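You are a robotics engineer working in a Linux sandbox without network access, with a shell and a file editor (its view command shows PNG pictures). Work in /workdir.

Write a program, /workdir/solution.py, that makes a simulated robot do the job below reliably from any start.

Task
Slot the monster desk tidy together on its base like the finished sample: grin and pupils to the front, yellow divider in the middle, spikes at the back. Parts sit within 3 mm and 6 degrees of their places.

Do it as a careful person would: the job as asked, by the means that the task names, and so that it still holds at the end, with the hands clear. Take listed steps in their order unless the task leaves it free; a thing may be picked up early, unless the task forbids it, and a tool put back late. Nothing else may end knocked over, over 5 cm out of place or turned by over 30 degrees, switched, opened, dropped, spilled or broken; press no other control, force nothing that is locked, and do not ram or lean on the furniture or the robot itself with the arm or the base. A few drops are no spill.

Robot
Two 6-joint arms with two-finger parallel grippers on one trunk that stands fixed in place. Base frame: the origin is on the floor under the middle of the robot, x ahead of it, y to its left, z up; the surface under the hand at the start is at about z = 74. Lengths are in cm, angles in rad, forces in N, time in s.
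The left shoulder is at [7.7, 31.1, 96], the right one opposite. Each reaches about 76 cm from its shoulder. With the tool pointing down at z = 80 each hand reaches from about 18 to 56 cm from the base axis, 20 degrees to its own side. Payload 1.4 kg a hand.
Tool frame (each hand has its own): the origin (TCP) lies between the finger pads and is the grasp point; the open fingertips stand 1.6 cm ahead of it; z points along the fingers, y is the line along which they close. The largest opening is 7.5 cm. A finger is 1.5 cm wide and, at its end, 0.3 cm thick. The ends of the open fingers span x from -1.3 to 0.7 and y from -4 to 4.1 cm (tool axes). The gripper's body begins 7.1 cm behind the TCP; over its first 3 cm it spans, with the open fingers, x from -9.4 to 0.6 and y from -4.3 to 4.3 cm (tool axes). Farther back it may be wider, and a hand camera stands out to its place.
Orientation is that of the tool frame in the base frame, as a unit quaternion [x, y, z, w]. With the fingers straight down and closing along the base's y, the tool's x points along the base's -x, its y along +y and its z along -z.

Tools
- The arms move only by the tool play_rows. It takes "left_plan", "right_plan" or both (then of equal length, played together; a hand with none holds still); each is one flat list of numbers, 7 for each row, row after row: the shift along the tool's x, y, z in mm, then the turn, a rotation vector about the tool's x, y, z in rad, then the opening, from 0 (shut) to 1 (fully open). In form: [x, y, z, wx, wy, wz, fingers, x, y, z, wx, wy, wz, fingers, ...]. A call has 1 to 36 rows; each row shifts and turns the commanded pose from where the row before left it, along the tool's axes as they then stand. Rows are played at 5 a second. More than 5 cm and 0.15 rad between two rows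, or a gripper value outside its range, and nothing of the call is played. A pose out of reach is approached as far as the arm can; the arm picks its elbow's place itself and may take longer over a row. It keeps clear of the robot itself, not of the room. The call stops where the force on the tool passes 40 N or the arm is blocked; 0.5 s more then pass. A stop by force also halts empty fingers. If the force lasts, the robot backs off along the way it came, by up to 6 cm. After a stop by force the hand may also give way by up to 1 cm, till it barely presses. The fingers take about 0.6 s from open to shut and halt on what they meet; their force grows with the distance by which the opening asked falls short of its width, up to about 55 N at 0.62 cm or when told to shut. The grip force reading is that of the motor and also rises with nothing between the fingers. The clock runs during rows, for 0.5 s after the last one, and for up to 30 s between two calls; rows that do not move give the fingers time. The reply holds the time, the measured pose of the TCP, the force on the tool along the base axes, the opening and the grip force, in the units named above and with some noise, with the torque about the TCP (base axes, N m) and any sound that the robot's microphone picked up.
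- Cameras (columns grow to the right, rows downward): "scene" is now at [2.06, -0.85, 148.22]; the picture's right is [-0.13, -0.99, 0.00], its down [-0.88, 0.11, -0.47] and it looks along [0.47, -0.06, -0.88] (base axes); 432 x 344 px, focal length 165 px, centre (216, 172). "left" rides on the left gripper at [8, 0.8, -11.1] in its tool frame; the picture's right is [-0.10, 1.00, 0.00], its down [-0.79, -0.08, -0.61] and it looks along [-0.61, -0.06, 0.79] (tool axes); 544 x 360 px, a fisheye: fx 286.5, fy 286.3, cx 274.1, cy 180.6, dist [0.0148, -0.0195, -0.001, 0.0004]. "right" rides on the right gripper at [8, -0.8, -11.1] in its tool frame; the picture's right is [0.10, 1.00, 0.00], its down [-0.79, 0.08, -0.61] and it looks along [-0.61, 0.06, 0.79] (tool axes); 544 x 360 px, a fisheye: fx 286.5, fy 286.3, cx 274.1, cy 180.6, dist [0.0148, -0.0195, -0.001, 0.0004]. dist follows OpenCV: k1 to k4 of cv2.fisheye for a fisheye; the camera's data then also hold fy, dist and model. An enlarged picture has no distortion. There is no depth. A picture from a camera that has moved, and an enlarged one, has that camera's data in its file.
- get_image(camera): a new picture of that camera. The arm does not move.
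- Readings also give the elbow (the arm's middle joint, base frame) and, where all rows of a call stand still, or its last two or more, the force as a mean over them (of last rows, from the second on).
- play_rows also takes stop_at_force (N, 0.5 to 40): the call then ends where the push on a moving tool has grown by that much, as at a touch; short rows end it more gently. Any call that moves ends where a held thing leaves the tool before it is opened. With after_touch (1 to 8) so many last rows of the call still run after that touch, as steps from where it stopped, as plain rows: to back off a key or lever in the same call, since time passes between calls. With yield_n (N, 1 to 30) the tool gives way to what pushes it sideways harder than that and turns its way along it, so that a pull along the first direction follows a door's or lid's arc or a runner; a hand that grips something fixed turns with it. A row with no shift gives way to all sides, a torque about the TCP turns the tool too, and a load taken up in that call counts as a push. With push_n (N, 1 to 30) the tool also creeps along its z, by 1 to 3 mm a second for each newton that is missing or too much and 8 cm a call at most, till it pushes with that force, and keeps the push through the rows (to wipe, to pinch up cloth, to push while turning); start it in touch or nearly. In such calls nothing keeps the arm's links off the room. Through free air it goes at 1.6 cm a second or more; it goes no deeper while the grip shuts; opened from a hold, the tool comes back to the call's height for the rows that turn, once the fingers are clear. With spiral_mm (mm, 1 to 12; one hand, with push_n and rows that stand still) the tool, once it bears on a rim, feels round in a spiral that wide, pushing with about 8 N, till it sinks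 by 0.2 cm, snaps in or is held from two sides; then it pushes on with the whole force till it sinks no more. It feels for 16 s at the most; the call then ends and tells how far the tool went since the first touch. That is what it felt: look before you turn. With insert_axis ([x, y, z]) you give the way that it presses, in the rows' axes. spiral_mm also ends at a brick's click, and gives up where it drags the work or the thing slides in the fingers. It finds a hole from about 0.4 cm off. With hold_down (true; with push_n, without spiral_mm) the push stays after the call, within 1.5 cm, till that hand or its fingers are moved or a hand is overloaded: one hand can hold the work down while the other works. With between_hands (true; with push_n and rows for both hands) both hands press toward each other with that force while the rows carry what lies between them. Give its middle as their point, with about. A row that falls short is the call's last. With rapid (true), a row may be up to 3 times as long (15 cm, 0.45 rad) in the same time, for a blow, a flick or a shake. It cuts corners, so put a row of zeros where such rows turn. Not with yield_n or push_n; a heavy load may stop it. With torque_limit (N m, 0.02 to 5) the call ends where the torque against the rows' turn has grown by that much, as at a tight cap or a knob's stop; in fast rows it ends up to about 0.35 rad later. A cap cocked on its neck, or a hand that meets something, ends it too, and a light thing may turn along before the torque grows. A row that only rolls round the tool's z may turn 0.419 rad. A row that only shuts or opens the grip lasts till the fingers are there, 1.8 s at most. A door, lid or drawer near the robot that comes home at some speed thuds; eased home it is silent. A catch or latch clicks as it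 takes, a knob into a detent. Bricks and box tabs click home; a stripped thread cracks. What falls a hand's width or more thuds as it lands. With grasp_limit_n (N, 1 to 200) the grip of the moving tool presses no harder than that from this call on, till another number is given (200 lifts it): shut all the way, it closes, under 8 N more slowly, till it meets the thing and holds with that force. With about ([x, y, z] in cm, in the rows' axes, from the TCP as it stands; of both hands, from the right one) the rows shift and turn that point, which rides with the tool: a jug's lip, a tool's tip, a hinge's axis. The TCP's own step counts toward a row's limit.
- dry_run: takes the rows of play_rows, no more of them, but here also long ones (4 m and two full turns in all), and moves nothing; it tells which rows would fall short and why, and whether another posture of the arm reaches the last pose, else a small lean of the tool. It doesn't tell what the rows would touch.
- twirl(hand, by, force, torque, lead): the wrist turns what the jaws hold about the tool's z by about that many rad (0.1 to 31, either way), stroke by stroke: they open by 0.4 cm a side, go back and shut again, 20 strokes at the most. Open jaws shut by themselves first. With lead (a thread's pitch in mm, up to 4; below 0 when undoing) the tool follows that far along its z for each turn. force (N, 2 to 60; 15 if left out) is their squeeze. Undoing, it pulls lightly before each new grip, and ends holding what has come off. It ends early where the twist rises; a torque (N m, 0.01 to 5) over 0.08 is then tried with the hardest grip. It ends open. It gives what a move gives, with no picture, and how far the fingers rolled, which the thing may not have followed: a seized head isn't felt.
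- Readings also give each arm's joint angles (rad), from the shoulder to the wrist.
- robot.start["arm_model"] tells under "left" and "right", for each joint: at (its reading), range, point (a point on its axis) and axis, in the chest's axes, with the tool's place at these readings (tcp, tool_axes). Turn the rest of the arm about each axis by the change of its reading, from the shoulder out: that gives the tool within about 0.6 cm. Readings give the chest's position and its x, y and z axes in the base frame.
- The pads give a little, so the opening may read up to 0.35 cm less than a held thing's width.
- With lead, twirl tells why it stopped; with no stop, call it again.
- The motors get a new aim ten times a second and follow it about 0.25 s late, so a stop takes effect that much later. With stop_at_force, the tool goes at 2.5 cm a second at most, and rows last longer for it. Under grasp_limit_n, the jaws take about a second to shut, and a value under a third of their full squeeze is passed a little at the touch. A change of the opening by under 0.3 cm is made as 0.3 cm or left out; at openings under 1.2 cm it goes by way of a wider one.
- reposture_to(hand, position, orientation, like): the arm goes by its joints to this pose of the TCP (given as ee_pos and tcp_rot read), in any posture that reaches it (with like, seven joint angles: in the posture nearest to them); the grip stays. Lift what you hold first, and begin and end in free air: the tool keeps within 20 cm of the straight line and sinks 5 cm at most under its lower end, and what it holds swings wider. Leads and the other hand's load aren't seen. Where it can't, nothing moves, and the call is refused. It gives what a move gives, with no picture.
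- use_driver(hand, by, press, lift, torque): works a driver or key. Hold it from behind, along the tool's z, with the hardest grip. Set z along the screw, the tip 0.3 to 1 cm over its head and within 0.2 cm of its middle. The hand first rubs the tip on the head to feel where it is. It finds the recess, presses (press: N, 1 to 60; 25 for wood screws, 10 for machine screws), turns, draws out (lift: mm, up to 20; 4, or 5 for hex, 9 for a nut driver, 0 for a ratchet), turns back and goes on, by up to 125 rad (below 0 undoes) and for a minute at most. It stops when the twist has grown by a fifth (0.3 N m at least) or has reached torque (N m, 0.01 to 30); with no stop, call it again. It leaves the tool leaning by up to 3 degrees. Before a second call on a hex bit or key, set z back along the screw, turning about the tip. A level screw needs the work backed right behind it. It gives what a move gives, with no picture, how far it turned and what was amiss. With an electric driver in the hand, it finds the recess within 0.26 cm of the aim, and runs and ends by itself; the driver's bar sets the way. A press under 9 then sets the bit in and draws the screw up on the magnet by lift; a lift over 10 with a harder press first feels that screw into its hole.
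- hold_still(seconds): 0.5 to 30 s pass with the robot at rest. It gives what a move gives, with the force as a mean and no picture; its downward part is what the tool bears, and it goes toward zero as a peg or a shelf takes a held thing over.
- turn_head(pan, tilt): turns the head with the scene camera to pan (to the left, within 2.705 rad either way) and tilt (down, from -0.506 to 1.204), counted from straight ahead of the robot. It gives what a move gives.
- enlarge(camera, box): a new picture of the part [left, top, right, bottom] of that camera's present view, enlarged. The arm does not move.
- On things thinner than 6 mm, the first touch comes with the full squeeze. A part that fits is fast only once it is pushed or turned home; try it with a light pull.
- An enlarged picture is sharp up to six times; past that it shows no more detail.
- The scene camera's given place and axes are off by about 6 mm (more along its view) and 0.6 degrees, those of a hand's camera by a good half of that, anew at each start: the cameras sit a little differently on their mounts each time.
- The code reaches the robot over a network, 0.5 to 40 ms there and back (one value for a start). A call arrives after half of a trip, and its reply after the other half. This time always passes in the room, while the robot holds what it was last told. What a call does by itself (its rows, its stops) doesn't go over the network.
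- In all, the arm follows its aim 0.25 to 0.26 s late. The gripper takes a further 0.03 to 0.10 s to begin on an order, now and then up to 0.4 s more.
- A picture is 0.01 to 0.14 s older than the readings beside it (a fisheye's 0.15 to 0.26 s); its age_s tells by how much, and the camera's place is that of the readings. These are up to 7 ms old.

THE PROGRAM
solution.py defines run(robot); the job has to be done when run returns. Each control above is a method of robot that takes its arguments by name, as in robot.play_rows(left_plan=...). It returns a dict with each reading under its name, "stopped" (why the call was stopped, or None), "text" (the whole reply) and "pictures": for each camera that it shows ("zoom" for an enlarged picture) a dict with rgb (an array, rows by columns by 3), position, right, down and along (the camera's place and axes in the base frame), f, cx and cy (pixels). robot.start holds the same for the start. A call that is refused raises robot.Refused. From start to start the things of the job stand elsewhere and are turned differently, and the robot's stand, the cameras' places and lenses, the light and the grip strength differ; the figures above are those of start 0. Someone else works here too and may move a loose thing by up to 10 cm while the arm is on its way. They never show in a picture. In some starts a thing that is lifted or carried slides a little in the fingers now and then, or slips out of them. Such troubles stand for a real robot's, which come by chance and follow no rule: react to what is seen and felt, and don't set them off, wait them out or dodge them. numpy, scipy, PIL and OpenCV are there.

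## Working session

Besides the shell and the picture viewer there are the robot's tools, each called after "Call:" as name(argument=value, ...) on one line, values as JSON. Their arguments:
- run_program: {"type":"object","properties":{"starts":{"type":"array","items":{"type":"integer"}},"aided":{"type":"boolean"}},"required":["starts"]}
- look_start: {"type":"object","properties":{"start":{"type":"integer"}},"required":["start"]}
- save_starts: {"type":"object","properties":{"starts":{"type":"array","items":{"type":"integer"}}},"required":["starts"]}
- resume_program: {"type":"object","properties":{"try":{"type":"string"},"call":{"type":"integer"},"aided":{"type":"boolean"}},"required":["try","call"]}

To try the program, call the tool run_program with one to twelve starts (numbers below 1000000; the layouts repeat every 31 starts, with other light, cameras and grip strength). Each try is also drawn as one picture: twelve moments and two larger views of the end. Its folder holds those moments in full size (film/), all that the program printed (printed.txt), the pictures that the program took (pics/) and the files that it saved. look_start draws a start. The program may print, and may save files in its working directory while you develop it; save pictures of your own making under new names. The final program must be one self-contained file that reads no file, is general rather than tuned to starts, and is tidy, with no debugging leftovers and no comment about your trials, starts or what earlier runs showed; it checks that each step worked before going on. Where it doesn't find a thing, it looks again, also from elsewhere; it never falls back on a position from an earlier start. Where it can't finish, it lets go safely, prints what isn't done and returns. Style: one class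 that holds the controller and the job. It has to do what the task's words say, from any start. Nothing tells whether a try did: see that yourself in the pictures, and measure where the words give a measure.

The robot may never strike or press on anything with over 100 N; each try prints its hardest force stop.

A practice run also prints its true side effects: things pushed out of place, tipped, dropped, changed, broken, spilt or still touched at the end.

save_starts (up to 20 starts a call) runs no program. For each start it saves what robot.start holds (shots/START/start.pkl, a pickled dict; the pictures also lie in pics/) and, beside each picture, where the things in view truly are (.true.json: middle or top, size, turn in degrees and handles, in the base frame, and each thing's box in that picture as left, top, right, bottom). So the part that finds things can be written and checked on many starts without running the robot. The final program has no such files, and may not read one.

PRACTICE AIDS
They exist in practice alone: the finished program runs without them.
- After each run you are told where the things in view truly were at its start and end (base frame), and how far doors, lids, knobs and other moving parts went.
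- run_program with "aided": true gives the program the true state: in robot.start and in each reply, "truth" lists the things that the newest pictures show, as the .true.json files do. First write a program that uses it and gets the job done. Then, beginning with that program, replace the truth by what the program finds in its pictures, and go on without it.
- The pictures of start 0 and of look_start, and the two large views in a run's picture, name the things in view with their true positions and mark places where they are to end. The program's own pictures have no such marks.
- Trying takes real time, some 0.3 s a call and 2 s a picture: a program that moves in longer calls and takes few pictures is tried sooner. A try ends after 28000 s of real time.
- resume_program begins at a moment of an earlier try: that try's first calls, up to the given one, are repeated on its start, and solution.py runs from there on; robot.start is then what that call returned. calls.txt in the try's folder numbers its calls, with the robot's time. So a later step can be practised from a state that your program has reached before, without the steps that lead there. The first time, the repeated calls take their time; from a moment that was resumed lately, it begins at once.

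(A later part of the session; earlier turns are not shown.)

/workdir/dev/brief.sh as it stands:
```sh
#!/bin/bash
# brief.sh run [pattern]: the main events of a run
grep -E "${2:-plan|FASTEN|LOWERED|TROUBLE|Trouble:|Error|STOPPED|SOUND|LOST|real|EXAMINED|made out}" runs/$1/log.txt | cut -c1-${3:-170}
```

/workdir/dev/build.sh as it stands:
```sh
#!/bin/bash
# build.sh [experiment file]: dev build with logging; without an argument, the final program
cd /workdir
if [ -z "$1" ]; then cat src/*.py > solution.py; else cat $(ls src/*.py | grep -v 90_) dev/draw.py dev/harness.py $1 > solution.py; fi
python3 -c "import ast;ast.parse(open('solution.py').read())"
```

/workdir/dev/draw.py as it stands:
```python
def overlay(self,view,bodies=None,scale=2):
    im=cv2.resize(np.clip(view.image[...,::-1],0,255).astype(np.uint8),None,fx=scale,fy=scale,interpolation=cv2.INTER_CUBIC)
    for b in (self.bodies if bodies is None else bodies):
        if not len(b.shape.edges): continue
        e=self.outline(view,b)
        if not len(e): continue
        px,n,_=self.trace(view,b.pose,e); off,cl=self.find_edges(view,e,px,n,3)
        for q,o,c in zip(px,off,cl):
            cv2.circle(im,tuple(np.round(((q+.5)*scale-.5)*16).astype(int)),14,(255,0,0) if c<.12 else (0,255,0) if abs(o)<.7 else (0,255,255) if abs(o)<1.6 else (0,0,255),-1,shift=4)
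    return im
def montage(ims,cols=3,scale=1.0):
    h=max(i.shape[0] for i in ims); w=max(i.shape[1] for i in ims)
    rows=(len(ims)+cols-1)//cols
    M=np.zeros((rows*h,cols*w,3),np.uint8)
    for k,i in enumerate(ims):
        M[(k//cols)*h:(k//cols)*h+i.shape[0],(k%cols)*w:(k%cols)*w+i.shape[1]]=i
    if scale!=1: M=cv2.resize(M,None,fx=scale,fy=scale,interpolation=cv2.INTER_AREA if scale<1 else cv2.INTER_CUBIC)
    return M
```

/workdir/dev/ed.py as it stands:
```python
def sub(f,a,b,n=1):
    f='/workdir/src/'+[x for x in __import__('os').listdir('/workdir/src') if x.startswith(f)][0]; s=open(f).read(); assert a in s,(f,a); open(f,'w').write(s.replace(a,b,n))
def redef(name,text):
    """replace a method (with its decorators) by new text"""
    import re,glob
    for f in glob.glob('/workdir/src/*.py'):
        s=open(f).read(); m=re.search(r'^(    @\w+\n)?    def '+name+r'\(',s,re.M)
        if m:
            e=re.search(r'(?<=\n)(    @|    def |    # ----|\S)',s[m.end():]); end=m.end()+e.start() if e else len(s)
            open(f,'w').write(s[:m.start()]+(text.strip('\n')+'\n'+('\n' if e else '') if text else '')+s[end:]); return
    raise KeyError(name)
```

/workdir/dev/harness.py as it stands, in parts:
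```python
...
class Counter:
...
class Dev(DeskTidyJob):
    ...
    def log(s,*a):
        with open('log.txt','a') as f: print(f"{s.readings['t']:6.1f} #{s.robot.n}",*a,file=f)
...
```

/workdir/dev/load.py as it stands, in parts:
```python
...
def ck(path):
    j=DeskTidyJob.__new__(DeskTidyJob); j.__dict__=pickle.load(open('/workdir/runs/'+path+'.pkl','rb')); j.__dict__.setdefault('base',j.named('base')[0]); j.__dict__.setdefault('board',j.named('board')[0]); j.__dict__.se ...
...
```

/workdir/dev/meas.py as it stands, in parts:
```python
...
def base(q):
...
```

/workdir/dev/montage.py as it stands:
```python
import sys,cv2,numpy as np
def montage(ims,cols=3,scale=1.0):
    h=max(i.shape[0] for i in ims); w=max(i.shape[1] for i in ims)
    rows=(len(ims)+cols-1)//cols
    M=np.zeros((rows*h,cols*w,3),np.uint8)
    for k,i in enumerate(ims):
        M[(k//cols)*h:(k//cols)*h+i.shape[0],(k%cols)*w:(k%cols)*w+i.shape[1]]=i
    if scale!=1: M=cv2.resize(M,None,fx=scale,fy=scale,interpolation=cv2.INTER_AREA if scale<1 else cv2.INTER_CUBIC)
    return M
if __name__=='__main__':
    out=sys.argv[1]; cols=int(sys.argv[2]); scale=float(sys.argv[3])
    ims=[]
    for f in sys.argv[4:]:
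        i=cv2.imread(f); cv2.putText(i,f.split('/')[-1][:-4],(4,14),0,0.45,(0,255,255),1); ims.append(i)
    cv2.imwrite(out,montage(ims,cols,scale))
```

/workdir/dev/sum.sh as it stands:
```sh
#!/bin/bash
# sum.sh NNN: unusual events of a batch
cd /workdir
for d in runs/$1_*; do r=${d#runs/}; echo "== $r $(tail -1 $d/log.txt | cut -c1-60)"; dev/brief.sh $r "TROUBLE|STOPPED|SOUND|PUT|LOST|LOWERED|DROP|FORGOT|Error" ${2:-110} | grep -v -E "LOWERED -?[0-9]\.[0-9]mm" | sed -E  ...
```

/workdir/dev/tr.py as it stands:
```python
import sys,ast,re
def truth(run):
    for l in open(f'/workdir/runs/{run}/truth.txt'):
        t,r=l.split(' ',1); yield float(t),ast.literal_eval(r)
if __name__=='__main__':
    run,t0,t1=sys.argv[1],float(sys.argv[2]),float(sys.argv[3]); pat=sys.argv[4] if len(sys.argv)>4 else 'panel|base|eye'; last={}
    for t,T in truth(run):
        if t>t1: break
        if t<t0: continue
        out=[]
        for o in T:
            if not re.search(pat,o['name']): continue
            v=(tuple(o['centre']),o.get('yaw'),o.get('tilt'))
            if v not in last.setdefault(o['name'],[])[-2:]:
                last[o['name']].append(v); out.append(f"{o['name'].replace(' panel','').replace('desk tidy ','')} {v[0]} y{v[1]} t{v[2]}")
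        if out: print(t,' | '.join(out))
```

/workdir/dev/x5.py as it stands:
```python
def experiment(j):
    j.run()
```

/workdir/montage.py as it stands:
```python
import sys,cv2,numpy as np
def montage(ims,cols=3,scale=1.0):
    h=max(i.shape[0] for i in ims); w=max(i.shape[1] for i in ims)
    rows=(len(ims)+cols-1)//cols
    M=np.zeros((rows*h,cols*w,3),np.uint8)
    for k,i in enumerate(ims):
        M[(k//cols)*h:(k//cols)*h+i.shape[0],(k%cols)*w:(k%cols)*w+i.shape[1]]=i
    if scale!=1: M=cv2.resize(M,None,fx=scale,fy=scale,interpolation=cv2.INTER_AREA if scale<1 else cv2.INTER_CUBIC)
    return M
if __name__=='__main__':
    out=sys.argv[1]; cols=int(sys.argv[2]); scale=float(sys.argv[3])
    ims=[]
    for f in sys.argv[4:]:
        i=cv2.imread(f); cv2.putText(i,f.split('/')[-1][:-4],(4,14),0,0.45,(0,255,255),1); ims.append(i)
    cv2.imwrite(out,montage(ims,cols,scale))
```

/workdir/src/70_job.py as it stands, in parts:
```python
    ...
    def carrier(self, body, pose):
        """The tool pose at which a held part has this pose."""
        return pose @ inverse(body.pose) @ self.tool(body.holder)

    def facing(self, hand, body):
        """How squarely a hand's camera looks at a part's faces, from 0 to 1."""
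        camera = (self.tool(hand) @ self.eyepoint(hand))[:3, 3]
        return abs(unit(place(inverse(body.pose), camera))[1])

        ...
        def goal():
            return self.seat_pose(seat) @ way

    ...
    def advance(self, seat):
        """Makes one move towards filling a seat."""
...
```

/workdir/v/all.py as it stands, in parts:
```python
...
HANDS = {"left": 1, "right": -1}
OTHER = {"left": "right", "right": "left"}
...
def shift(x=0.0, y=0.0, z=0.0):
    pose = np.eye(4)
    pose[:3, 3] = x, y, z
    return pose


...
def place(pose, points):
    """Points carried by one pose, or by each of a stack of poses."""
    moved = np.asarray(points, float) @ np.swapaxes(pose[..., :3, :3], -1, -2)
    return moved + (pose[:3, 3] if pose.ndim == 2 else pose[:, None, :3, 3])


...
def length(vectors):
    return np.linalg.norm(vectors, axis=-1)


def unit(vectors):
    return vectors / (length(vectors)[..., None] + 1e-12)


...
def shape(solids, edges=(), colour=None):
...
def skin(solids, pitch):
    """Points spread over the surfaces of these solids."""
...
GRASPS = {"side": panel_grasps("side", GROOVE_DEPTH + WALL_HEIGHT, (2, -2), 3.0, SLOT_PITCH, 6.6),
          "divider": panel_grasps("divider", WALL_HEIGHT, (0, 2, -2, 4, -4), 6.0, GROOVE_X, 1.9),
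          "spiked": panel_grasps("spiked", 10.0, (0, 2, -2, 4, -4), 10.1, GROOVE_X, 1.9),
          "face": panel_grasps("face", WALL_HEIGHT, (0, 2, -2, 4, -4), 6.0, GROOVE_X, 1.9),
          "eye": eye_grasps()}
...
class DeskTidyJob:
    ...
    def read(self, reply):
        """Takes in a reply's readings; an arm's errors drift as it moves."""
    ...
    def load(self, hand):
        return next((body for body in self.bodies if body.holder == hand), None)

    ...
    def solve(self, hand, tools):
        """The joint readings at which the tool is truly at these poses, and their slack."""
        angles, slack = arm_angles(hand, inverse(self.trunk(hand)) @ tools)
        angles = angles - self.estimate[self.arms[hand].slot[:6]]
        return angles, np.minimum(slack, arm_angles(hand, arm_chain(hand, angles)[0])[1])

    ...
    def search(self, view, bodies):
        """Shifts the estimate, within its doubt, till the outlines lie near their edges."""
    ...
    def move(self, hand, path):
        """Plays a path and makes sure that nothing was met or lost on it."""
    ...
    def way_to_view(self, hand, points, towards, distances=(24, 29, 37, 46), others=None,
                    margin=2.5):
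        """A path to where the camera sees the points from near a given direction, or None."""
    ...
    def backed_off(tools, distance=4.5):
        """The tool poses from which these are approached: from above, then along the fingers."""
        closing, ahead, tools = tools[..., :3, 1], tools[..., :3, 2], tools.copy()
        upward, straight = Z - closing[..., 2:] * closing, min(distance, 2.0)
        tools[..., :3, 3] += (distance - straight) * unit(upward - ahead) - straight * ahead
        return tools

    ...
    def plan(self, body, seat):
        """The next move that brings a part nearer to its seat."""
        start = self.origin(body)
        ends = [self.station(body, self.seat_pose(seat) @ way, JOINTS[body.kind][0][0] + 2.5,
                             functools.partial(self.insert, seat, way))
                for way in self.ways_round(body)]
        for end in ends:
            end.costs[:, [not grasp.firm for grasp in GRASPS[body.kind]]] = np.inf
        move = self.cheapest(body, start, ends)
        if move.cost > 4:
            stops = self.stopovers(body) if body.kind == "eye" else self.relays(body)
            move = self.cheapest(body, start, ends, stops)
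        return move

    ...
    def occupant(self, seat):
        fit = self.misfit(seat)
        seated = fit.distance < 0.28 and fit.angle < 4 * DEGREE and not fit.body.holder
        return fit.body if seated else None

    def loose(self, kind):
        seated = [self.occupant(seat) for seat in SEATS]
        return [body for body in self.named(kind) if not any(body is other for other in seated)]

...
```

```bash
cd /workdir && cat > v/st.py <<'E'
import glob,re,collections,numpy as np
R=collections.defaultdict(list)
for f in sorted(glob.glob('runs/0[345]*_*/log.txt')):
    run=int(f.split('/')[1][:3])
    if run<33: continue
    L=open(f).read().split('\n'); plans=[]; cur=None; last=''
    for l in L:
        m=re.search(r'plan (\w+) \w+ \[.*?\] ([\d.]+) (\w+) \[(.*?)\] w ([\d.]+) lean (-?\d+) (\w+)',l)
        if m:
            if last!='plan': plans=[]
            plans.append(m); last='plan'; cur=None; continue
        if 'TAKEN' in l and plans:
            last=''; m=min(plans,key=lambda m:float(m[2]))
            if m[1]=='eye' and m[7]=='insert':
                v=np.array(m[4].split(),float); tilt=round(np.degrees(np.arccos(np.clip(-v[2],-1,1)))/15)*15
                cur=[]; R[(m[5],'new' if run>=47 else 'old',tilt)].append(cur)
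        elif 'LOWERED' in l and cur is not None: cur.append(float(re.search(r'LOWERED (\S+)mm',l)[1]))
        elif 'PUT AWAY' in l: cur=None
        if ' look ' in l: last=''
for k in sorted(R): print(k,[len(c) for c in R[k] if c] if k[0]!='1.6' else collections.Counter(len(c) for c in R[k] if c))
E
python3 v/st.py; python3 montage.py v/m.png 3 0.75 runs/052_start4011/o{186,187,188}.jpg
```

```text
('1.6', 'new', 0) Counter({1: 2})
('1.6', 'new', 15) Counter({1: 13})
('1.6', 'new', 30) Counter({1: 6})
('1.6', 'new', 45) Counter({1: 5})
('1.6', 'old', 0) Counter({1: 8})
('1.6', 'old', 15) Counter({1: 28})
('1.6', 'old', 30) Counter({1: 37})
('1.6', 'old', 45) Counter({1: 13})
('3.4', 'new', 0) [1, 1]
('3.4', 'new', 15) [1, 1]
('3.4', 'new', 30) [1, 1, 1]
('3.4', 'new', 45) [1, 1]
('3.4', 'new', 75) [1, 2, 1, 3]
('3.4', 'old', 0) [1, 1, 1, 1, 1]
('3.4', 'old', 15) [1, 1, 1, 1, 1]
('3.4', 'old', 30) [2, 1, 1, 1, 1, 4]
('3.4', 'old', 45) [1, 1, 1, 1, 1, 1, 1]
('3.4', 'old', 75) [2, 2, 1, 1, 1, 2]
```

View /workdir/v/m.png

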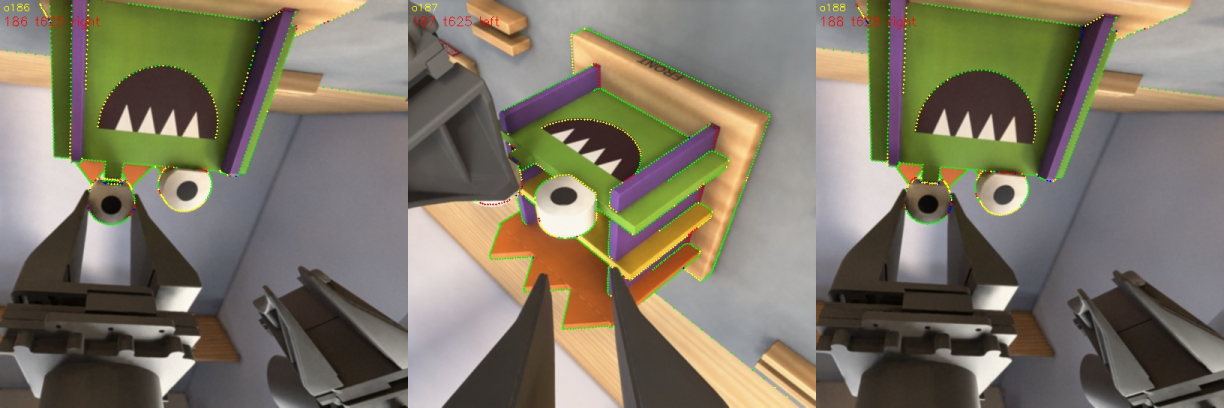

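```bash
cd /workdir && cat > v/e.py <<'E'
exec(open('/workdir/dev/ed.py').read())
redef('post_watcher','''
    def post_watcher(self, body, goal, height):
        """Brings the other hand's camera to face the held part; returns the cameras, best first.

        An eye held by its rim is watched aslant past the finger, or from above if it is held
        from the front.
        """
        hand, other = body.holder, OTHER[body.holder]
        tools = [self.carrier(body, shift(z=z) @ goal) for z in (0, height / 2, height)]
        angles = self.solve(hand, np.array(tools + [self.backed_off(tools[0])]))[0]
        hold = np.abs(inverse(goal) @ tools[0])
        aslant, frontal = hold[0, 1], hold[1, 2] ** 4
        pose = body.pose if aslant > 0.5 else shift(z=height / 2) @ goal
        points = np.vstack([place(pose, skin([body.shape.box], 2.5)),
                            place(self.base.pose, self.base.shape.box.corners + 0.1 * Z)])
        towards = [(0.6 + 2 * frontal) * Z + goal[:3, :3] @ unit(np.array([x, y, 0]))
                   for x in (aslant, -aslant) for y in (1, -1)]
        path = self.way_to_view(other, points, towards, others=angles)
        if path is None:
            return [hand]
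        self.move(other, path)
        return sorted(HANDS, key=lambda camera: -self.facing(camera, body))
''')
E
python3 v/e.py; cat > dev/x14.py <<'E'
RESUME='/workdir/runs/052_start4011/ck405.pkl'
def experiment(j):
    for seat in ('right eye',)*3:
        try:
            if not j.occupant(seat): j.advance(seat)
        except Trouble as e:
            j.log('TROUBLE',e); j.setbacks+=1
E
ls runs/052_start4011/ck405.pkl; dev/build.sh dev/x14.py
```

```text
runs/052_start4011/ck405.pkl
```

Call:
resume_program(try="052_start4011", call=405, aided=true)

```text
start 4011: the program ran to its end; ended at 671 s after 67 calls; force stops 0; side effects: none; picture: runs/053_start4011/film.png
truly, at the start (base frame, cm): side panel middle [39.5, 9.5, 79.2], turned -90.0 degrees; side panel middle [39.5, 24.0, 79.2], turned -90.0 degrees; spiked panel middle [52.0, 25.0, 80.9], turned -90.0 degrees; divider panel middle [55.5, 9.5, 78.9], turned -90.0 degrees; face panel middle [41.0, -25.5, 79.5], turned -90.0 degrees; wooden eye middle [29.0, -40.1, 76.4], turned -5.0 degrees; wooden eye middle [25.0, -20.6, 74.8], turned 75.0 degrees; desk tidy base middle [45.5, -8.0, 75.6], turned -90.0 degrees; desk tidy project board middle [44.5, -8.0, 75.4], turned -90.0 degrees; finished desk tidy middle [53.3, -40.5, 81.6], turned -90.0 degrees
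truly, at the end (base frame, cm): side panel middle [45.8, -13.0, 79.9], turned 180.0 degrees; side panel middle [45.8, -3.0, 79.9], turned 0.0 degrees; spiked panel middle [49.8, -8.0, 82.3], turned -90.0 degrees; divider panel middle [45.8, -8.0, 80.3], turned -90.0 degrees; face panel middle [41.8, -8.0, 80.9], turned -90.0 degrees; wooden eye middle [41.8, -5.4, 85.8], turned -90.0 degrees; wooden eye middle [41.8, -10.6, 85.8], turned -91.0 degrees; desk tidy base middle [45.7, -8.0, 75.6], turned -90.0 degrees; desk tidy project board middle [44.5, -8.0, 75.4], turned -90.0 degrees; finished desk tidy middle [53.3, -40.5, 81.6], turned -90.0 degrees
```

```bash
cd /workdir && dev/build.sh; dev/brief.sh 053_start4011 "." 230 | awk '$1>597' | grep -v steer | sed -E 's/ cam ([0-9.]+)mm [0-9.]+d/ c\1/; s/(sam|sid|div|spi):[0-9]+\/[0-9.]+ //g; s/ F \[.*//' | cut -c1-130 | head -30; python3 dev/tr.py 053_start4011 600 705 "eye" | grep -v "(41.6, -5.5" | cut -c1-90 | head -12; python3 montage.py v/m.png 2 0.75 runs/053_start4011/o{182,183}.jpg
```

```text
 615.6 #420     look 179 right c2.5 fac:190/0.94 eye*:89/0.52 eye:75/0.83 d[ 1.  -2.1 -4.   0.2 -0.2 -0. ] 
 615.6 #421     look 180 left c1.6 fac:147/0.95 bas:194/0.83 eye:35/0.97 eye:75/0.81  
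 618.7 #423     look 181 right c1.0 fac:213/0.99 eye*:89/0.51 eye:59/0.88 d[ 1.4  0.2 -0.2  0.2 -0.1 -0.2] 
 618.7 #423   off [ 1.6  0.8 28.5  0.1  0.   0. ]
 620.9 #425     look 182 right c0.2 fac:239/0.96 bas:25/0.80 eye*:81/0.44 eye:59/0.76 d[-0.2 -0.3 -0.4  0.1  0.   0. ] 
 620.9 #426     look 183 left c0.3 fac:131/0.94 bas:181/0.82 eye:46/1.00 eye:75/0.89  
 620.9 #426   off [-0.8  1.  21.1  0.3 -0.1  0.2]
 623.5 #428     look 184 right c0.1 fac:271/0.96 bas:43/0.79 eye*:81/0.46 eye:58/0.86 d[-0.1 -0.9 -0.4 -0.1  0.   0. ] 
 623.5 #429     look 185 left c0.2 fac:129/0.95 bas:179/0.79 eye:46/1.00 eye:75/0.92  
 623.5 #429   off [ 0.3 -0.4 17.   0.2 -0.2 -0.3]
 626.5 #431     look 186 right c0.3 fac:289/0.94 bas:55/0.76 eye*:65/0.42 eye:58/0.79 d[-0.3 -0.2  0.1  0.1  0.   0. ] 
 626.5 #432     look 187 left c0.2 fac:126/0.96 bas:176/0.78 eye:46/1.00 eye:75/0.92  
 626.5 #432   off [-0.  -0.4 12.6  0.3 -0.2 -0.2]
 629.5 #434     look 188 right c0.3 fac:284/0.94 bas:58/0.76 eye*:72/0.46 eye:57/0.86 d[-0.3 -0.1  0.1 -0.   0.   0.1] 
 629.5 #434   off [-1.2  0.3 10.8  0.1  0.7  0.1]
 631.8 #436     look 189 right c0.2 fac:279/0.96 bas:55/0.69 eye*:64/0.52 eye:61/0.77 d[ 0.3 -0.3 -0.2  0.1 -0.  -0.1] 
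 631.8 #436   off [-0.7  0.7  9.8  0.6  0.6 -0.2]
 634.4 #438     look 190 right c0.5 fac:279/0.97 bas:61/0.59 eye*:64/0.49 eye:65/0.75 d[-0.2  0.4  0.8  0.   0.  -0. ] 
 634.4 #438   off [-0.6  1.5  9.8  1.2  1.  -0.4]
 637.2 #439 LOWERED 9.8mm
 638.8 #441     look 191 right c1.1 fac*:190/0.95 eye:90/0.38 eye:61/0.79 d[ 0.6 -0.  -0.  -0.  -0.  -0.2] 
 638.8 #442     look 192 left c0.2 fac:137/0.96 bas:175/0.88 eye:43/1.00 eye:75/0.83  
 638.8 #443     look 193 right c0.1 fac:212/0.99 eye*:83/0.46 eye:60/0.82 d[-0.  -0.7 -0.4  0.1  0.   0. ] 
 642.1 #445     look 194 right c0.2 fac:222/0.94 bas:11/0.64 eye*:89/0.44 eye:59/0.81 d[ 0.2 -0.3 -0.2  0.2  0.  -0. ] 
 642.1 #446     look 195 left c0.1 fac:135/0.96 bas:179/0.80 eye:44/1.00 eye:75/0.80  
 642.1 #446   off [ 0.1  0.1 24.4 -0.   0.4 -0.2]
 644.5 #448     look 196 right c0.1 fac:245/0.97 bas:27/0.67 eye*:81/0.54 eye:59/0.80 d[-0.1 -0.9 -0.4 -0.1  0.   0. ] 
 644.5 #449     look 197 left c0.1 fac:132/0.95 bas:173/0.80 eye:44/1.00 eye:75/0.81  
 644.5 #449   off [-0.9  0.6 19.2 -0.3  0.3  0.1]
 647.6 #451     look 198 right c0.7 fac:263/0.93 bas:40/0.78 eye*:89/0.53 eye:59/0.78 d[ 1.  -0.5 -0.5 -0.1 -0.  -0.2] 
607.1 wooden eye (41.8, -10.9, 90.1) y-90.0 t1
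618.7 wooden eye (41.8, -10.8, 88.7) y-90.0 t1
620.9 wooden eye (41.7, -10.6, 87.9) y-90.0 t1
623.5 wooden eye (41.5, -10.7, 87.5) y-91.0 t1
626.5 wooden eye (41.5, -10.7, 87.0) y-90.0 t1
629.5 wooden eye (41.6, -10.5, 86.9) y-90.0 t0
631.8 wooden eye (41.7, -5.4, 85.8) y-90.0 t1 | wooden eye (41.7, -10.6, 86.8) y-90.0 t1
634.4 wooden eye (41.8, -5.4, 85.8) y-90.0 t1 | wooden eye (41.8, -10.5, 86.8) y-91.0 t1
637.2 wooden eye (41.9, -5.4, 85.8) y-90.0 t1 | wooden eye (41.9, -10.5, 86.8) y-91.0 t1
638.8 wooden eye (41.8, -5.4, 85.8) y-90.0 t0 | wooden eye (41.7, -10.7, 88.8) y-91.0 t0
642.1 wooden eye (41.7, -10.6, 88.2) y-90.0 t0
642.1 wooden eye (41.8, -5.4, 85.8) y-90.0 t0
```

View /workdir/v/m.png

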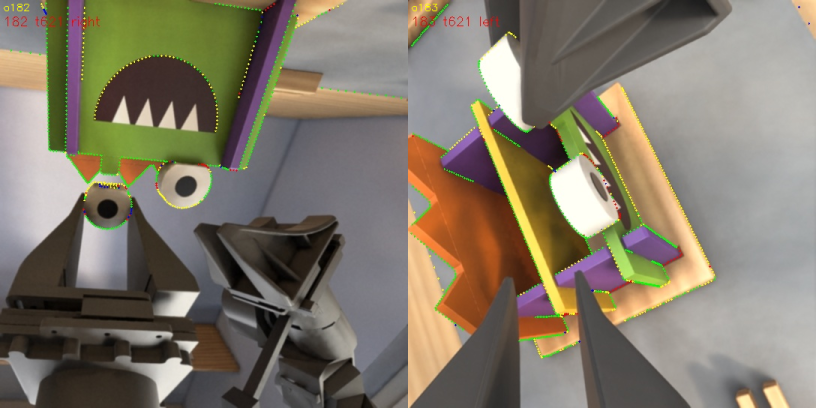

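```bash
cd /workdir && cat > v/e.py <<'E'
exec(open('/workdir/dev/ed.py').read())
sub('60','''        """The next move that brings a part nearer to its seat."""''','''        """The next move that brings a part nearer to its seat.

        Seating takes a firm grasp, and goes best with one that does not come from the front.
        """''')
sub('60','''            end.costs[:, [not grasp.firm for grasp in GRASPS[body.kind]]] = np.inf
''','''            end.costs += [4 * grasp.pose[1, 2] ** 6 if grasp.firm else np.inf
                          for grasp in GRASPS[body.kind]]
''')
E
python3 v/e.py; cat > v/t.py <<'E'
exec(open('/workdir/dev/load.py').read())
import re
for run in ('049_start3107','049_start3112','049_start3117','049_start3118','049_start3104','052_start4011'):
    L=open(f'/workdir/runs/{run}/log.txt').read().split('\n'); done=set()
    for l in L:
        m=re.search(r'#(\d+) plan eye None \[(.*?)\] ([\d.]+) (\w+) \[(.*?)\] w 3.4 lean (-?\d+) (\w+)',l)
        if m and m[1] not in done and abs(float(m[5].split()[1]))>0.8 and os.path.exists(f'/workdir/runs/{run}/ck{m[1]}.pkl'):
            done.add(m[1]); j=ck(f'{run}/ck{m[1]}'); p=np.array(m[2].split(),float)
            b=min(j.loose('eye'),key=lambda b:length(b.pose[:3,3]-p)); mv=j.plan(b,'right eye' if j.occupant('left eye') else 'left eye')
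            print(run,m[1],'was',m[3],m[5],m[7],'| now',round(mv.cost,2),mv.hand,mv.grasp.pose[:3,2],mv.grasp.width,mv.action.func.__name__, mv.action.args[1][2,:3] if mv.action.func.__name__=='set_down' else '',flush=True)
E
python3 v/t.py
```

```text
049_start3107 323 was 9.99  0.   -0.99  0.13  0.    1.34  1.12 set_down | now 9.99 right [ 0.   -0.99  0.13] 3.36 set_down [0. 1. 0.]
049_start3107 372 was 10.23  0.   -0.99  0.13  0.    1.34  1.12 set_down | now 10.23 right [ 0.   -0.99  0.13] 3.36 set_down [0. 1. 0.]
049_start3112 306 was 6.46  0.    0.97  0.26  0.   -1.3   0.95 set_down | now 8.08 right [0.   0.97 0.26] 3.36 set_down [ 0. -1.  0.]
049_start3112 352 was 6.45  0.    0.97  0.26  0.   -1.3   0.95 set_down | now 7.91 right [0.   0.97 0.26] 3.36 set_down [ 0. -1.  0.]
049_start3112 382 was 1.70 -0.    0.97 -0.26  0.   -1.3   1.65 insert | now 4.95 right [-0.    0.97 -0.26] 3.36 insert 
049_start3117 348 was 10.46  0.   -1.    0.    0.    1.35  1.3  set_down | now 10.46 right [ 0. -1.  0.] 3.36 set_down [0. 1. 0.]
049_start3117 398 was 10.18  0.   -1.    0.    0.    1.35  1.3  set_down | now 10.18 right [ 0. -1.  0.] 3.36 set_down [0. 1. 0.]
049_start3118 332 was 6.22  0.    0.97  0.26  0.   -1.3   0.95 set_down | now 7.68 right [0.   0.97 0.26] 3.36 set_down [ 0. -1.  0.]
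049_start3118 378 was 6.23 -0.    0.99  0.13  0.   -1.34  1.12 set_down | now 7.68 right [-0.    0.99  0.13] 3.36 set_down [ 0. -1.  0.]
049_start3118 406 was 1.43 -0.    0.97 -0.26  0.   -1.3   1.65 insert | now 2.89 right [-0.    0.79 -0.61] 3.36 insert 
049_start3104 406 was 1.42 -0.    0.97 -0.26  0.   -1.3   1.65 insert | now 3.35 right [-0.    0.87 -0.5 ] 3.36 insert 
052_start4011 322 was 6.69  0.    0.97  0.26  0.   -1.3   0.95 set_down | now 8.3 right [0.   0.97 0.26] 3.36 set_down [ 0. -1.  0.]
052_start4011 377 was 6.67  0.    0.97  0.26  0.   -1.3   0.95 set_down | now 8.13 right [0.   0.97 0.26] 3.36 set_down [ 0. -1.  0.]
052_start4011 405 was 1.52 -0.    0.97 -0.26  0.   -1.3   1.65 insert | now 3.0 right [-0.    0.79 -0.61] 3.36 insert 
```

```bash
cd /workdir; dev/build.sh dev/x5.py
```

```text
(no output)
```

Call:
run_program(starts=[4344,4347,4352,4357,4358,4375,4383,4389], aided=true)

```text
start 4344: the program ran to its end; ended at 750 s after 521 calls; force stops 0; side effects: none; picture: runs/054_start4344/film.png
truly, at the start (base frame, cm): side panel middle [44.5, 29.5, 79.2], turned -90.0 degrees; side panel middle [44.5, 44.0, 79.2], turned -90.0 degrees; spiked panel middle [57.0, 45.0, 80.9], turned -90.0 degrees; divider panel middle [60.5, 29.5, 78.9], turned -90.0 degrees; face panel middle [46.0, -5.5, 79.5], turned -90.0 degrees; wooden eye middle [38.6, -34.6, 75.5], turned 82.0 degrees; wooden eye middle [50.9, -5.1, 76.4], turned -131.0 degrees; red jumper middle [53.3, -54.9, 76.7], its own corners (two of the hem, then the upper outer ends) [[54.2, -45.6, 74.5], [58.6, -66.1, 74.2], [52.2, -57.0, 74.1], [51.1, -55.7, 74.1]], the middle of its top edge [60.5, -57.3, 74.2], 15% lying open; finished desk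 tidy middle [58.3, -20.5, 81.6], turned -90.0 degrees
truly, at the end (base frame, cm): side panel middle [50.6, 7.1, 79.9], turned 180.0 degrees; side panel middle [50.6, 17.0, 79.9], turned 180.0 degrees; spiked panel middle [54.6, 12.0, 82.3], turned 90.0 degrees; divider panel middle [50.6, 12.0, 80.3], turned 90.0 degrees; face panel middle [46.6, 12.1, 80.9], turned -90.0 degrees; wooden eye middle [46.6, 9.5, 85.8], turned -91.0 degrees; wooden eye middle [46.6, 14.7, 85.8], turned -90.0 degrees; red jumper middle [53.3, -54.9, 76.7], its own corners (two of the hem, then the upper outer ends) [[54.2, -45.6, 74.5], [58.6, -66.1, 74.2], [52.2, -57.0, 74.1], [51.1, -55.7, 74.1]], the middle of its top edge [60.5, -57.3, 74.2], 15% lying open
Setback: the right hand was stopped on its way.
Setback: the right hand was stopped on its way.
Setback: the right hand was stopped on its way.
The desk tidy is complete.

start 4347: the program ran to its end; ended at 802 s after 494 calls; force stops 0; side effects: none; picture: runs/054_start4347/film.png
truly, at the start (base frame, cm): side panel middle [34.5, 29.5, 79.2], turned -90.0 degrees; side panel middle [34.5, 44.0, 79.2], turned -90.0 degrees; spiked panel middle [47.0, 45.0, 80.9], turned -90.0 degrees; divider panel middle [50.5, 29.5, 78.9], turned -90.0 degrees; face panel middle [36.0, -5.5, 79.5], turned -90.0 degrees; wooden eye middle [26.1, 5.9, 76.4], turned -109.0 degrees; wooden eye middle [22.7, -30.4, 74.8], turned -30.0 degrees; red jumper middle [43.3, -54.9, 76.7], its own corners (two of the hem, then the upper outer ends) [[44.2, -45.6, 74.5], [48.6, -66.1, 74.2], [42.2, -57.0, 74.1], [41.1, -55.7, 74.1]], the middle of its top edge [50.5, -57.3, 74.2], 15% lying open; finished desk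 tidy middle [48.3, -20.5, 81.6], turned -90.0 degrees
truly, at the end (base frame, cm): side panel middle [40.6, 7.0, 79.9], turned 0.0 degrees; side panel middle [40.6, 17.0, 79.9], turned 180.0 degrees; spiked panel middle [44.5, 12.0, 82.3], turned 90.0 degrees; divider panel middle [40.5, 12.0, 80.3], turned 90.0 degrees; face panel middle [36.5, 12.1, 80.9], turned -90.0 degrees; wooden eye middle [36.6, 14.7, 85.8], turned -89.0 degrees; wooden eye middle [36.6, 9.5, 85.8], turned -89.0 degrees; red jumper middle [43.3, -54.9, 76.7], its own corners (two of the hem, then the upper outer ends) [[44.2, -45.6, 74.5], [48.6, -66.1, 74.2], [42.2, -57.0, 74.1], [41.1, -55.7, 74.1]], the middle of its top edge [50.5, -57.3, 74.2], 15% lying open; desk tidy project board middle [39.5, 12.0, 75.4], turned -90.0 degrees; desk tidy base middle [40.5, 12.0, 75.6], turned -90.0 degrees; finished desk tidy middle [48.3, -20.5, 81.6], turned -90.0 degrees
Setback: the right hand was stopped on its way.
The desk tidy is complete.

start 4352: the program ran to its end; ended at 782 s after 539 calls; force stops 0; side effects: none; picture: runs/054_start4352/film.png
truly, at the start (base frame, cm): side panel middle [39.5, 9.5, 79.2], turned -90.0 degrees; side panel middle [39.5, 24.0, 79.2], turned -90.0 degrees; spiked panel middle [52.0, 25.0, 80.9], turned -90.0 degrees; divider panel middle [55.5, 9.5, 78.9], turned -90.0 degrees; face panel middle [41.0, -25.5, 79.5], turned -90.0 degrees; wooden eye middle [29.0, -40.1, 76.4], turned -5.0 degrees; wooden eye middle [25.0, -20.6, 74.8], turned 75.0 degrees; desk tidy base middle [45.5, -8.0, 75.6], turned -90.0 degrees; desk tidy project board middle [44.5, -8.0, 75.4], turned -90.0 degrees; finished desk tidy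 middle [53.3, -40.5, 81.6], turned -90.0 degrees
truly, at the end (base frame, cm): side panel middle [45.7, -13.0, 79.9], turned 180.0 degrees; side panel middle [45.6, -3.0, 79.9], turned 0.0 degrees; spiked panel middle [49.7, -8.0, 82.3], turned -90.0 degrees; divider panel middle [45.7, -8.0, 80.3], turned -90.0 degrees; face panel middle [41.6, -8.0, 80.9], turned -90.0 degrees; wooden eye middle [41.6, -5.3, 85.8], turned -90.0 degrees; wooden eye middle [41.7, -10.5, 85.8], turned -89.0 degrees; finished desk tidy middle [53.3, -40.5, 81.6], turned -90.0 degrees
Setback: the face slipped out of the right hand.
The desk tidy is complete.

start 4357: the program ran to its end; ended at 773 s after 534 calls; force stops 0; side effects: none; picture: runs/054_start4357/film.png
truly, at the start (base frame, cm): side panel middle [44.5, 24.5, 79.2], turned -90.0 degrees; side panel middle [44.5, 39.0, 79.2], turned -90.0 degrees; spiked panel middle [57.0, 40.0, 80.9], turned -90.0 degrees; divider panel middle [60.5, 24.5, 78.9], turned -90.0 degrees; face panel middle [46.0, -10.5, 79.5], turned -90.0 degrees; wooden eye middle [57.7, -6.8, 76.4], turned -107.0 degrees; wooden eye middle [45.4, -36.4, 74.8], turned 39.0 degrees; red jumper middle [53.3, -59.9, 76.7], its own corners (two of the hem, then the upper outer ends) [[54.2, -50.6, 74.5], [58.5, -71.1, 74.2], [52.2, -62.0, 74.1], [51.0, -60.7, 74.1]], the middle of its top edge [60.5, -62.4, 74.2], 15% lying open; finished desk tidy middle [58.3, -25.5, 81.6], turned -90.0 degrees
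truly, at the end (base frame, cm): side panel middle [50.6, 2.0, 79.9], turned 0.0 degrees; side panel middle [50.6, 12.0, 79.9], turned 180.0 degrees; spiked panel middle [54.6, 7.0, 82.3], turned 90.0 degrees; divider panel middle [50.6, 7.0, 80.3], turned -90.0 degrees; face panel middle [46.5, 7.0, 80.9], turned -90.0 degrees; wooden eye middle [46.6, 9.7, 85.8], turned -90.0 degrees; wooden eye middle [46.6, 4.5, 85.8], turned -90.0 degrees; red jumper middle [53.3, -59.9, 76.7], its own corners (two of the hem, then the upper outer ends) [[54.2, -50.6, 74.5], [58.5, -71.1, 74.2], [52.2, -62.0, 74.1], [51.0, -60.7, 74.1]], the middle of its top edge [60.5, -62.4, 74.2], 15% lying open
The desk tidy is complete.

start 4358: the program ran to its end; ended at 747 s after 473 calls; force stops 0; side effects: none; picture: runs/054_start4358/film.png
truly, at the start (base frame, cm): side panel middle [39.5, 14.5, 79.2], turned -90.0 degrees; side panel middle [39.5, 29.0, 79.2], turned -90.0 degrees; spiked panel middle [52.0, 30.0, 80.9], turned -90.0 degrees; divider panel middle [55.5, 14.5, 78.9], turned -90.0 degrees; face panel middle [41.0, -20.5, 79.5], turned -90.0 degrees; wooden eye middle [25.6, -44.8, 74.8], turned 120.0 degrees; wooden eye middle [33.3, -13.3, 76.4], turned -123.0 degrees; finished desk tidy middle [53.3, -35.5, 81.6], turned -90.0 degrees; red jumper middle [48.3, -69.9, 76.7], its own corners (two of the hem, then the upper outer ends) [[49.2, -60.6, 74.5], [53.6, -81.1, 74.2], [47.3, -72.0, 74.1], [46.1, -70.7, 74.1]], the middle of its top edge [55.5, -72.3, 74.2], 15% lying open
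truly, at the end (base frame, cm): side panel middle [45.8, -7.9, 79.9], turned 0.0 degrees; side panel middle [45.8, 2.1, 79.9], turned 0.0 degrees; spiked panel middle [49.8, -2.9, 82.3], turned 90.0 degrees; divider panel middle [45.8, -2.9, 80.3], turned -90.0 degrees; face panel middle [41.8, -2.8, 80.9], turned -90.0 degrees; wooden eye middle [41.9, -5.4, 85.8], turned -90.0 degrees; wooden eye middle [41.8, -0.3, 85.8], turned -90.0 degrees; finished desk tidy middle [53.3, -35.5, 81.6], turned -90.0 degrees; red jumper middle [48.3, -69.9, 76.7], its own corners (two of the hem, then the upper outer ends) [[49.2, -60.6, 74.5], [53.6, -81.1, 74.2], [47.3, -72.0, 74.1], [46.1, -70.7, 74.1]], the middle of its top edge [55.5, -72.3, 74.2], 15% lying open
The desk tidy is complete.

start 4375: the program ran to its end; ended at 704 s after 481 calls; force stops 0; side effects: none; picture: runs/054_start4375/film.png
truly, at the start (base frame, cm): side panel middle [44.5, 29.5, 79.2], turned -90.0 degrees; side panel middle [44.5, 44.0, 79.2], turned -90.0 degrees; spiked panel middle [57.0, 45.0, 80.9], turned -90.0 degrees; divider panel middle [60.5, 29.5, 78.9], turned -90.0 degrees; face panel middle [46.0, -5.5, 79.5], turned -90.0 degrees; wooden eye middle [38.6, -34.3, 75.5], turned 82.0 degrees; wooden eye middle [50.9, -5.1, 76.4], turned -131.0 degrees; red jumper middle [53.3, -54.9, 76.7], its own corners (two of the hem, then the upper outer ends) [[54.2, -45.6, 74.5], [58.5, -66.1, 74.2], [52.2, -57.0, 74.1], [51.0, -55.7, 74.1]], the middle of its top edge [60.5, -57.4, 74.2], 15% lying open; finished desk tidy middle [58.3, -20.5, 81.6], turned -90.0 degrees
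truly, at the end (base frame, cm): side panel middle [50.6, 7.0, 79.9], turned 180.0 degrees; side panel middle [50.5, 17.0, 79.9], turned 180.0 degrees; spiked panel middle [54.5, 12.0, 82.3], turned 90.0 degrees; divider panel middle [50.5, 12.0, 80.3], turned 90.0 degrees; face panel middle [46.5, 12.0, 80.9], turned -90.0 degrees; wooden eye middle [46.6, 9.5, 85.8], turned -90.0 degrees; wooden eye middle [46.6, 14.6, 85.8], turned -90.0 degrees; red jumper middle [53.3, -54.9, 76.7], its own corners (two of the hem, then the upper outer ends) [[54.2, -45.6, 74.5], [58.5, -66.1, 74.2], [52.2, -57.0, 74.1], [51.0, -55.7, 74.1]], the middle of its top edge [60.5, -57.4, 74.2], 15% lying open
The desk tidy is complete.

start 4383: the program ran to its end; ended at 1335 s after 766 calls; force stops 0; side effects: none; picture: runs/054_start4383/film.png
truly, at the start (base frame, cm): side panel middle [39.5, 9.5, 79.2], turned -90.0 degrees; side panel middle [39.5, 24.0, 79.2], turned -90.0 degrees; spiked panel middle [52.0, 25.0, 80.9], turned -90.0 degrees; divider panel middle [55.5, 9.5, 78.9], turned -90.0 degrees; face panel middle [41.0, -25.5, 79.5], turned -90.0 degrees; wooden eye middle [29.0, -40.1, 76.4], turned -5.0 degrees; wooden eye middle [25.0, -20.6, 74.8], turned 75.0 degrees; desk tidy base middle [45.5, -8.0, 75.6], turned -90.0 degrees; desk tidy project board middle [44.5, -8.0, 75.4], turned -90.0 degrees; finished desk tidy middle [53.3, -40.5, 81.6], turned -90.0 degrees
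truly, at the end (base frame, cm): side panel middle [47.4, -12.2, 79.9], turned -178.0 degrees; side panel middle [47.0, -2.2, 79.9], turned 2.0 degrees; spiked panel middle [51.2, -7.1, 82.3], turned -88.0 degrees; divider panel middle [47.2, -7.2, 80.3], turned -88.0 degrees; face panel middle [43.2, -7.4, 80.9], turned -88.0 degrees; wooden eye middle [43.2, -4.8, 85.8], turned -88.0 degrees; wooden eye middle [33.5, -45.6, 75.7], turned 117.0 degrees; finished desk tidy middle [53.3, -40.5, 81.6], turned -90.0 degrees
Setback: the eye does not go in.
Setback: no side can be brought to its place.
Setback: no side can be brought to its place.
Setback: no side can be brought to its place.
Setback: no side can be brought to its place.
Setback: no side can be brought to its place.
Setback: no side can be brought to its place.
Setback: no side can be brought to its place.
Setback: no side can be brought to its place.
Not done: right side, left side, divider, spikes, face, left eye, right eye.

start 4389: the program ran to its end; ended at 702 s after 495 calls; force stops 0; side effects: none; picture: runs/054_start4389/film.png
truly, at the start (base frame, cm): side panel middle [39.5, 14.5, 79.2], turned -90.0 degrees; side panel middle [39.5, 29.0, 79.2], turned -90.0 degrees; spiked panel middle [52.0, 30.0, 80.9], turned -90.0 degrees; divider panel middle [55.5, 14.5, 78.9], turned -90.0 degrees; face panel middle [41.0, -20.5, 79.5], turned -90.0 degrees; wooden eye middle [25.6, -44.8, 74.8], turned 120.0 degrees; wooden eye middle [33.3, -13.3, 76.4], turned -123.0 degrees; desk tidy base middle [45.5, -3.0, 75.6], turned -90.0 degrees; desk tidy project board middle [44.5, -3.0, 75.4], turned -90.0 degrees; finished desk tidy middle [53.3, -35.5, 81.6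], turned -90.0 degrees
truly, at the end (base frame, cm): side panel middle [46.6, -7.6, 79.9], turned 1.0 degrees; side panel middle [46.4, 2.4, 79.9], turned -179.0 degrees; spiked panel middle [50.5, -2.5, 82.3], turned 91.0 degrees; divider panel middle [46.5, -2.6, 80.3], turned -89.0 degrees; face panel middle [42.5, -2.7, 80.9], turned -89.0 degrees; wooden eye middle [42.5, -5.3, 85.8], turned -89.0 degrees; wooden eye middle [42.4, -0.1, 85.8], turned -89.0 degrees; finished desk tidy middle [53.3, -35.5, 81.6], turned -90.0 degrees; red jumper middle [48.3, -69.9, 76.7], its own corners (two of the hem, then the upper outer ends) [[49.2, -60.6, 74.5], [53.5, -81.1, 74.2], [47.2, -72.0, 74.1], [46.0, -70.7, 74.1]], the middle of its top edge [55.5, -72.4, 74.2], 15% lying open
The desk tidy is complete.
```

```bash
cd /workdir && dev/build.sh; dev/sum.sh 054 130 | cut -c1-140 | head -40; sed -i 's/run>=47/run>=54/' v/st.py; python3 v/st.py | grep new
```

```text
== 054_start4344  749.9 #521 real 823 cpu 167 MB 289
 618.9 #438 STOPPED stopped in row 4 (right hand): the arm was blocked (forearm on something outside); 
 620.2 #439 TROUBLE the right hand was stopped on its way
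 646.3 #459 STOPPED stopped in row 4 (right hand): the arm was blocked (forearm on something outside); 
 647.6 #460 TROUBLE the right hand was stopped on its way
 656.9 #462 TROUBLE the right hand was stopped on its way
== 054_start4347  802.3 #494 real 852 cpu 173 MB 285
  99.9 #37 STOPPED stopped in row 19 (right hand): the arm was blocked; 
 101.3 #38 TROUBLE the right hand was stopped on its way
== 054_start4352  782.1 #539 real 843 cpu 175 MB 279
 388.1 #289 STOPPED stopped in row 3 (right hand): the held thing left the tool; 
 389.4 #290 TROUBLE the face slipped out of the right hand
== 054_start4357  773.5 #534 real 862 cpu 170 MB 283
== 054_start4358  747.0 #473 real 783 cpu 158 MB 290
  64.5 #24     look 10 right sam:8/1.00 fac:171/0.98 bas:44/1.00 eye*:70/0.04 d[-0.1  0.8 -0.1 -0.2 -0.   0. ] LOS
  64.5 #24 EXAMINED eye [ 33.2 -12.7  76.6] z [-0.5  -0.8   0.34] y [ 0.85 -0.52  0.01] FORGOTTEN
 110.1 #32 EXAMINED eye [20.7 33.6 75.7] z [0.02 0.94 0.33] y [-0.99 -0.03  0.12] FORGOTTEN
== 054_start4375  704.3 #481 real 787 cpu 151 MB 308
== 054_start4383 1335.4 #766 real 1340 cpu 387 MB 281
 346.2 #250 LOWERED 39.8mm F [-1.4, 0.4, -0.4] now [ 0.6  3.3 40.9  0.6 -0.1  0.1]
 658.0 #469 LOWERED 10.0mm F [-1.9, -0.9, 1.8] now [ 0.4  0.6 11.3  0.8 -0.3 -0.2]
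 695.2 #514 LOWERED 10.3mm F [-2.5, -1.6, 1.7] now [-0.2  1.5 11.   1.1  0.1 -0.4]
 738.4 #568 PUT AWAY eye
 777.1 #588 TROUBLE the eye does not go in
 842.8 #609 TROUBLE no side can be brought to its place
 911.8 #631 TROUBLE no side can be brought to its place
 978.8 #653 TROUBLE no side can be brought to its place
1047.4 #675 TROUBLE no side can be brought to its place
1118.2 #698 TROUBLE no side can be brought to its place
1185.4 #720 TROUBLE no side can be brought to its place
1254.8 #742 TROUBLE no side can be brought to its place
1325.3 #764 TROUBLE no side can be brought to its place
== 054_start4389  702.3 #495 real 806 cpu 155 MB 284
 630.7 #433 LOWERED 10.0mm F [-2.7, -0.9, 1.5] now [-0.5  0.1 10.8  0.6  0.   0.1]
('1.6', 'new', 0) Counter({1: 1})
('1.6', 'new', 15) Counter({1: 2})
('1.6', 'new', 30) Counter({1: 3})
('3.4', 'new', 0) [1, 1]
('3.4', 'new', 30) [1, 1, 1, 1]
('3.4', 'new', 45) [1, 1, 1, 1, 5, 3]
('3.4', 'new', 60) [1]
```

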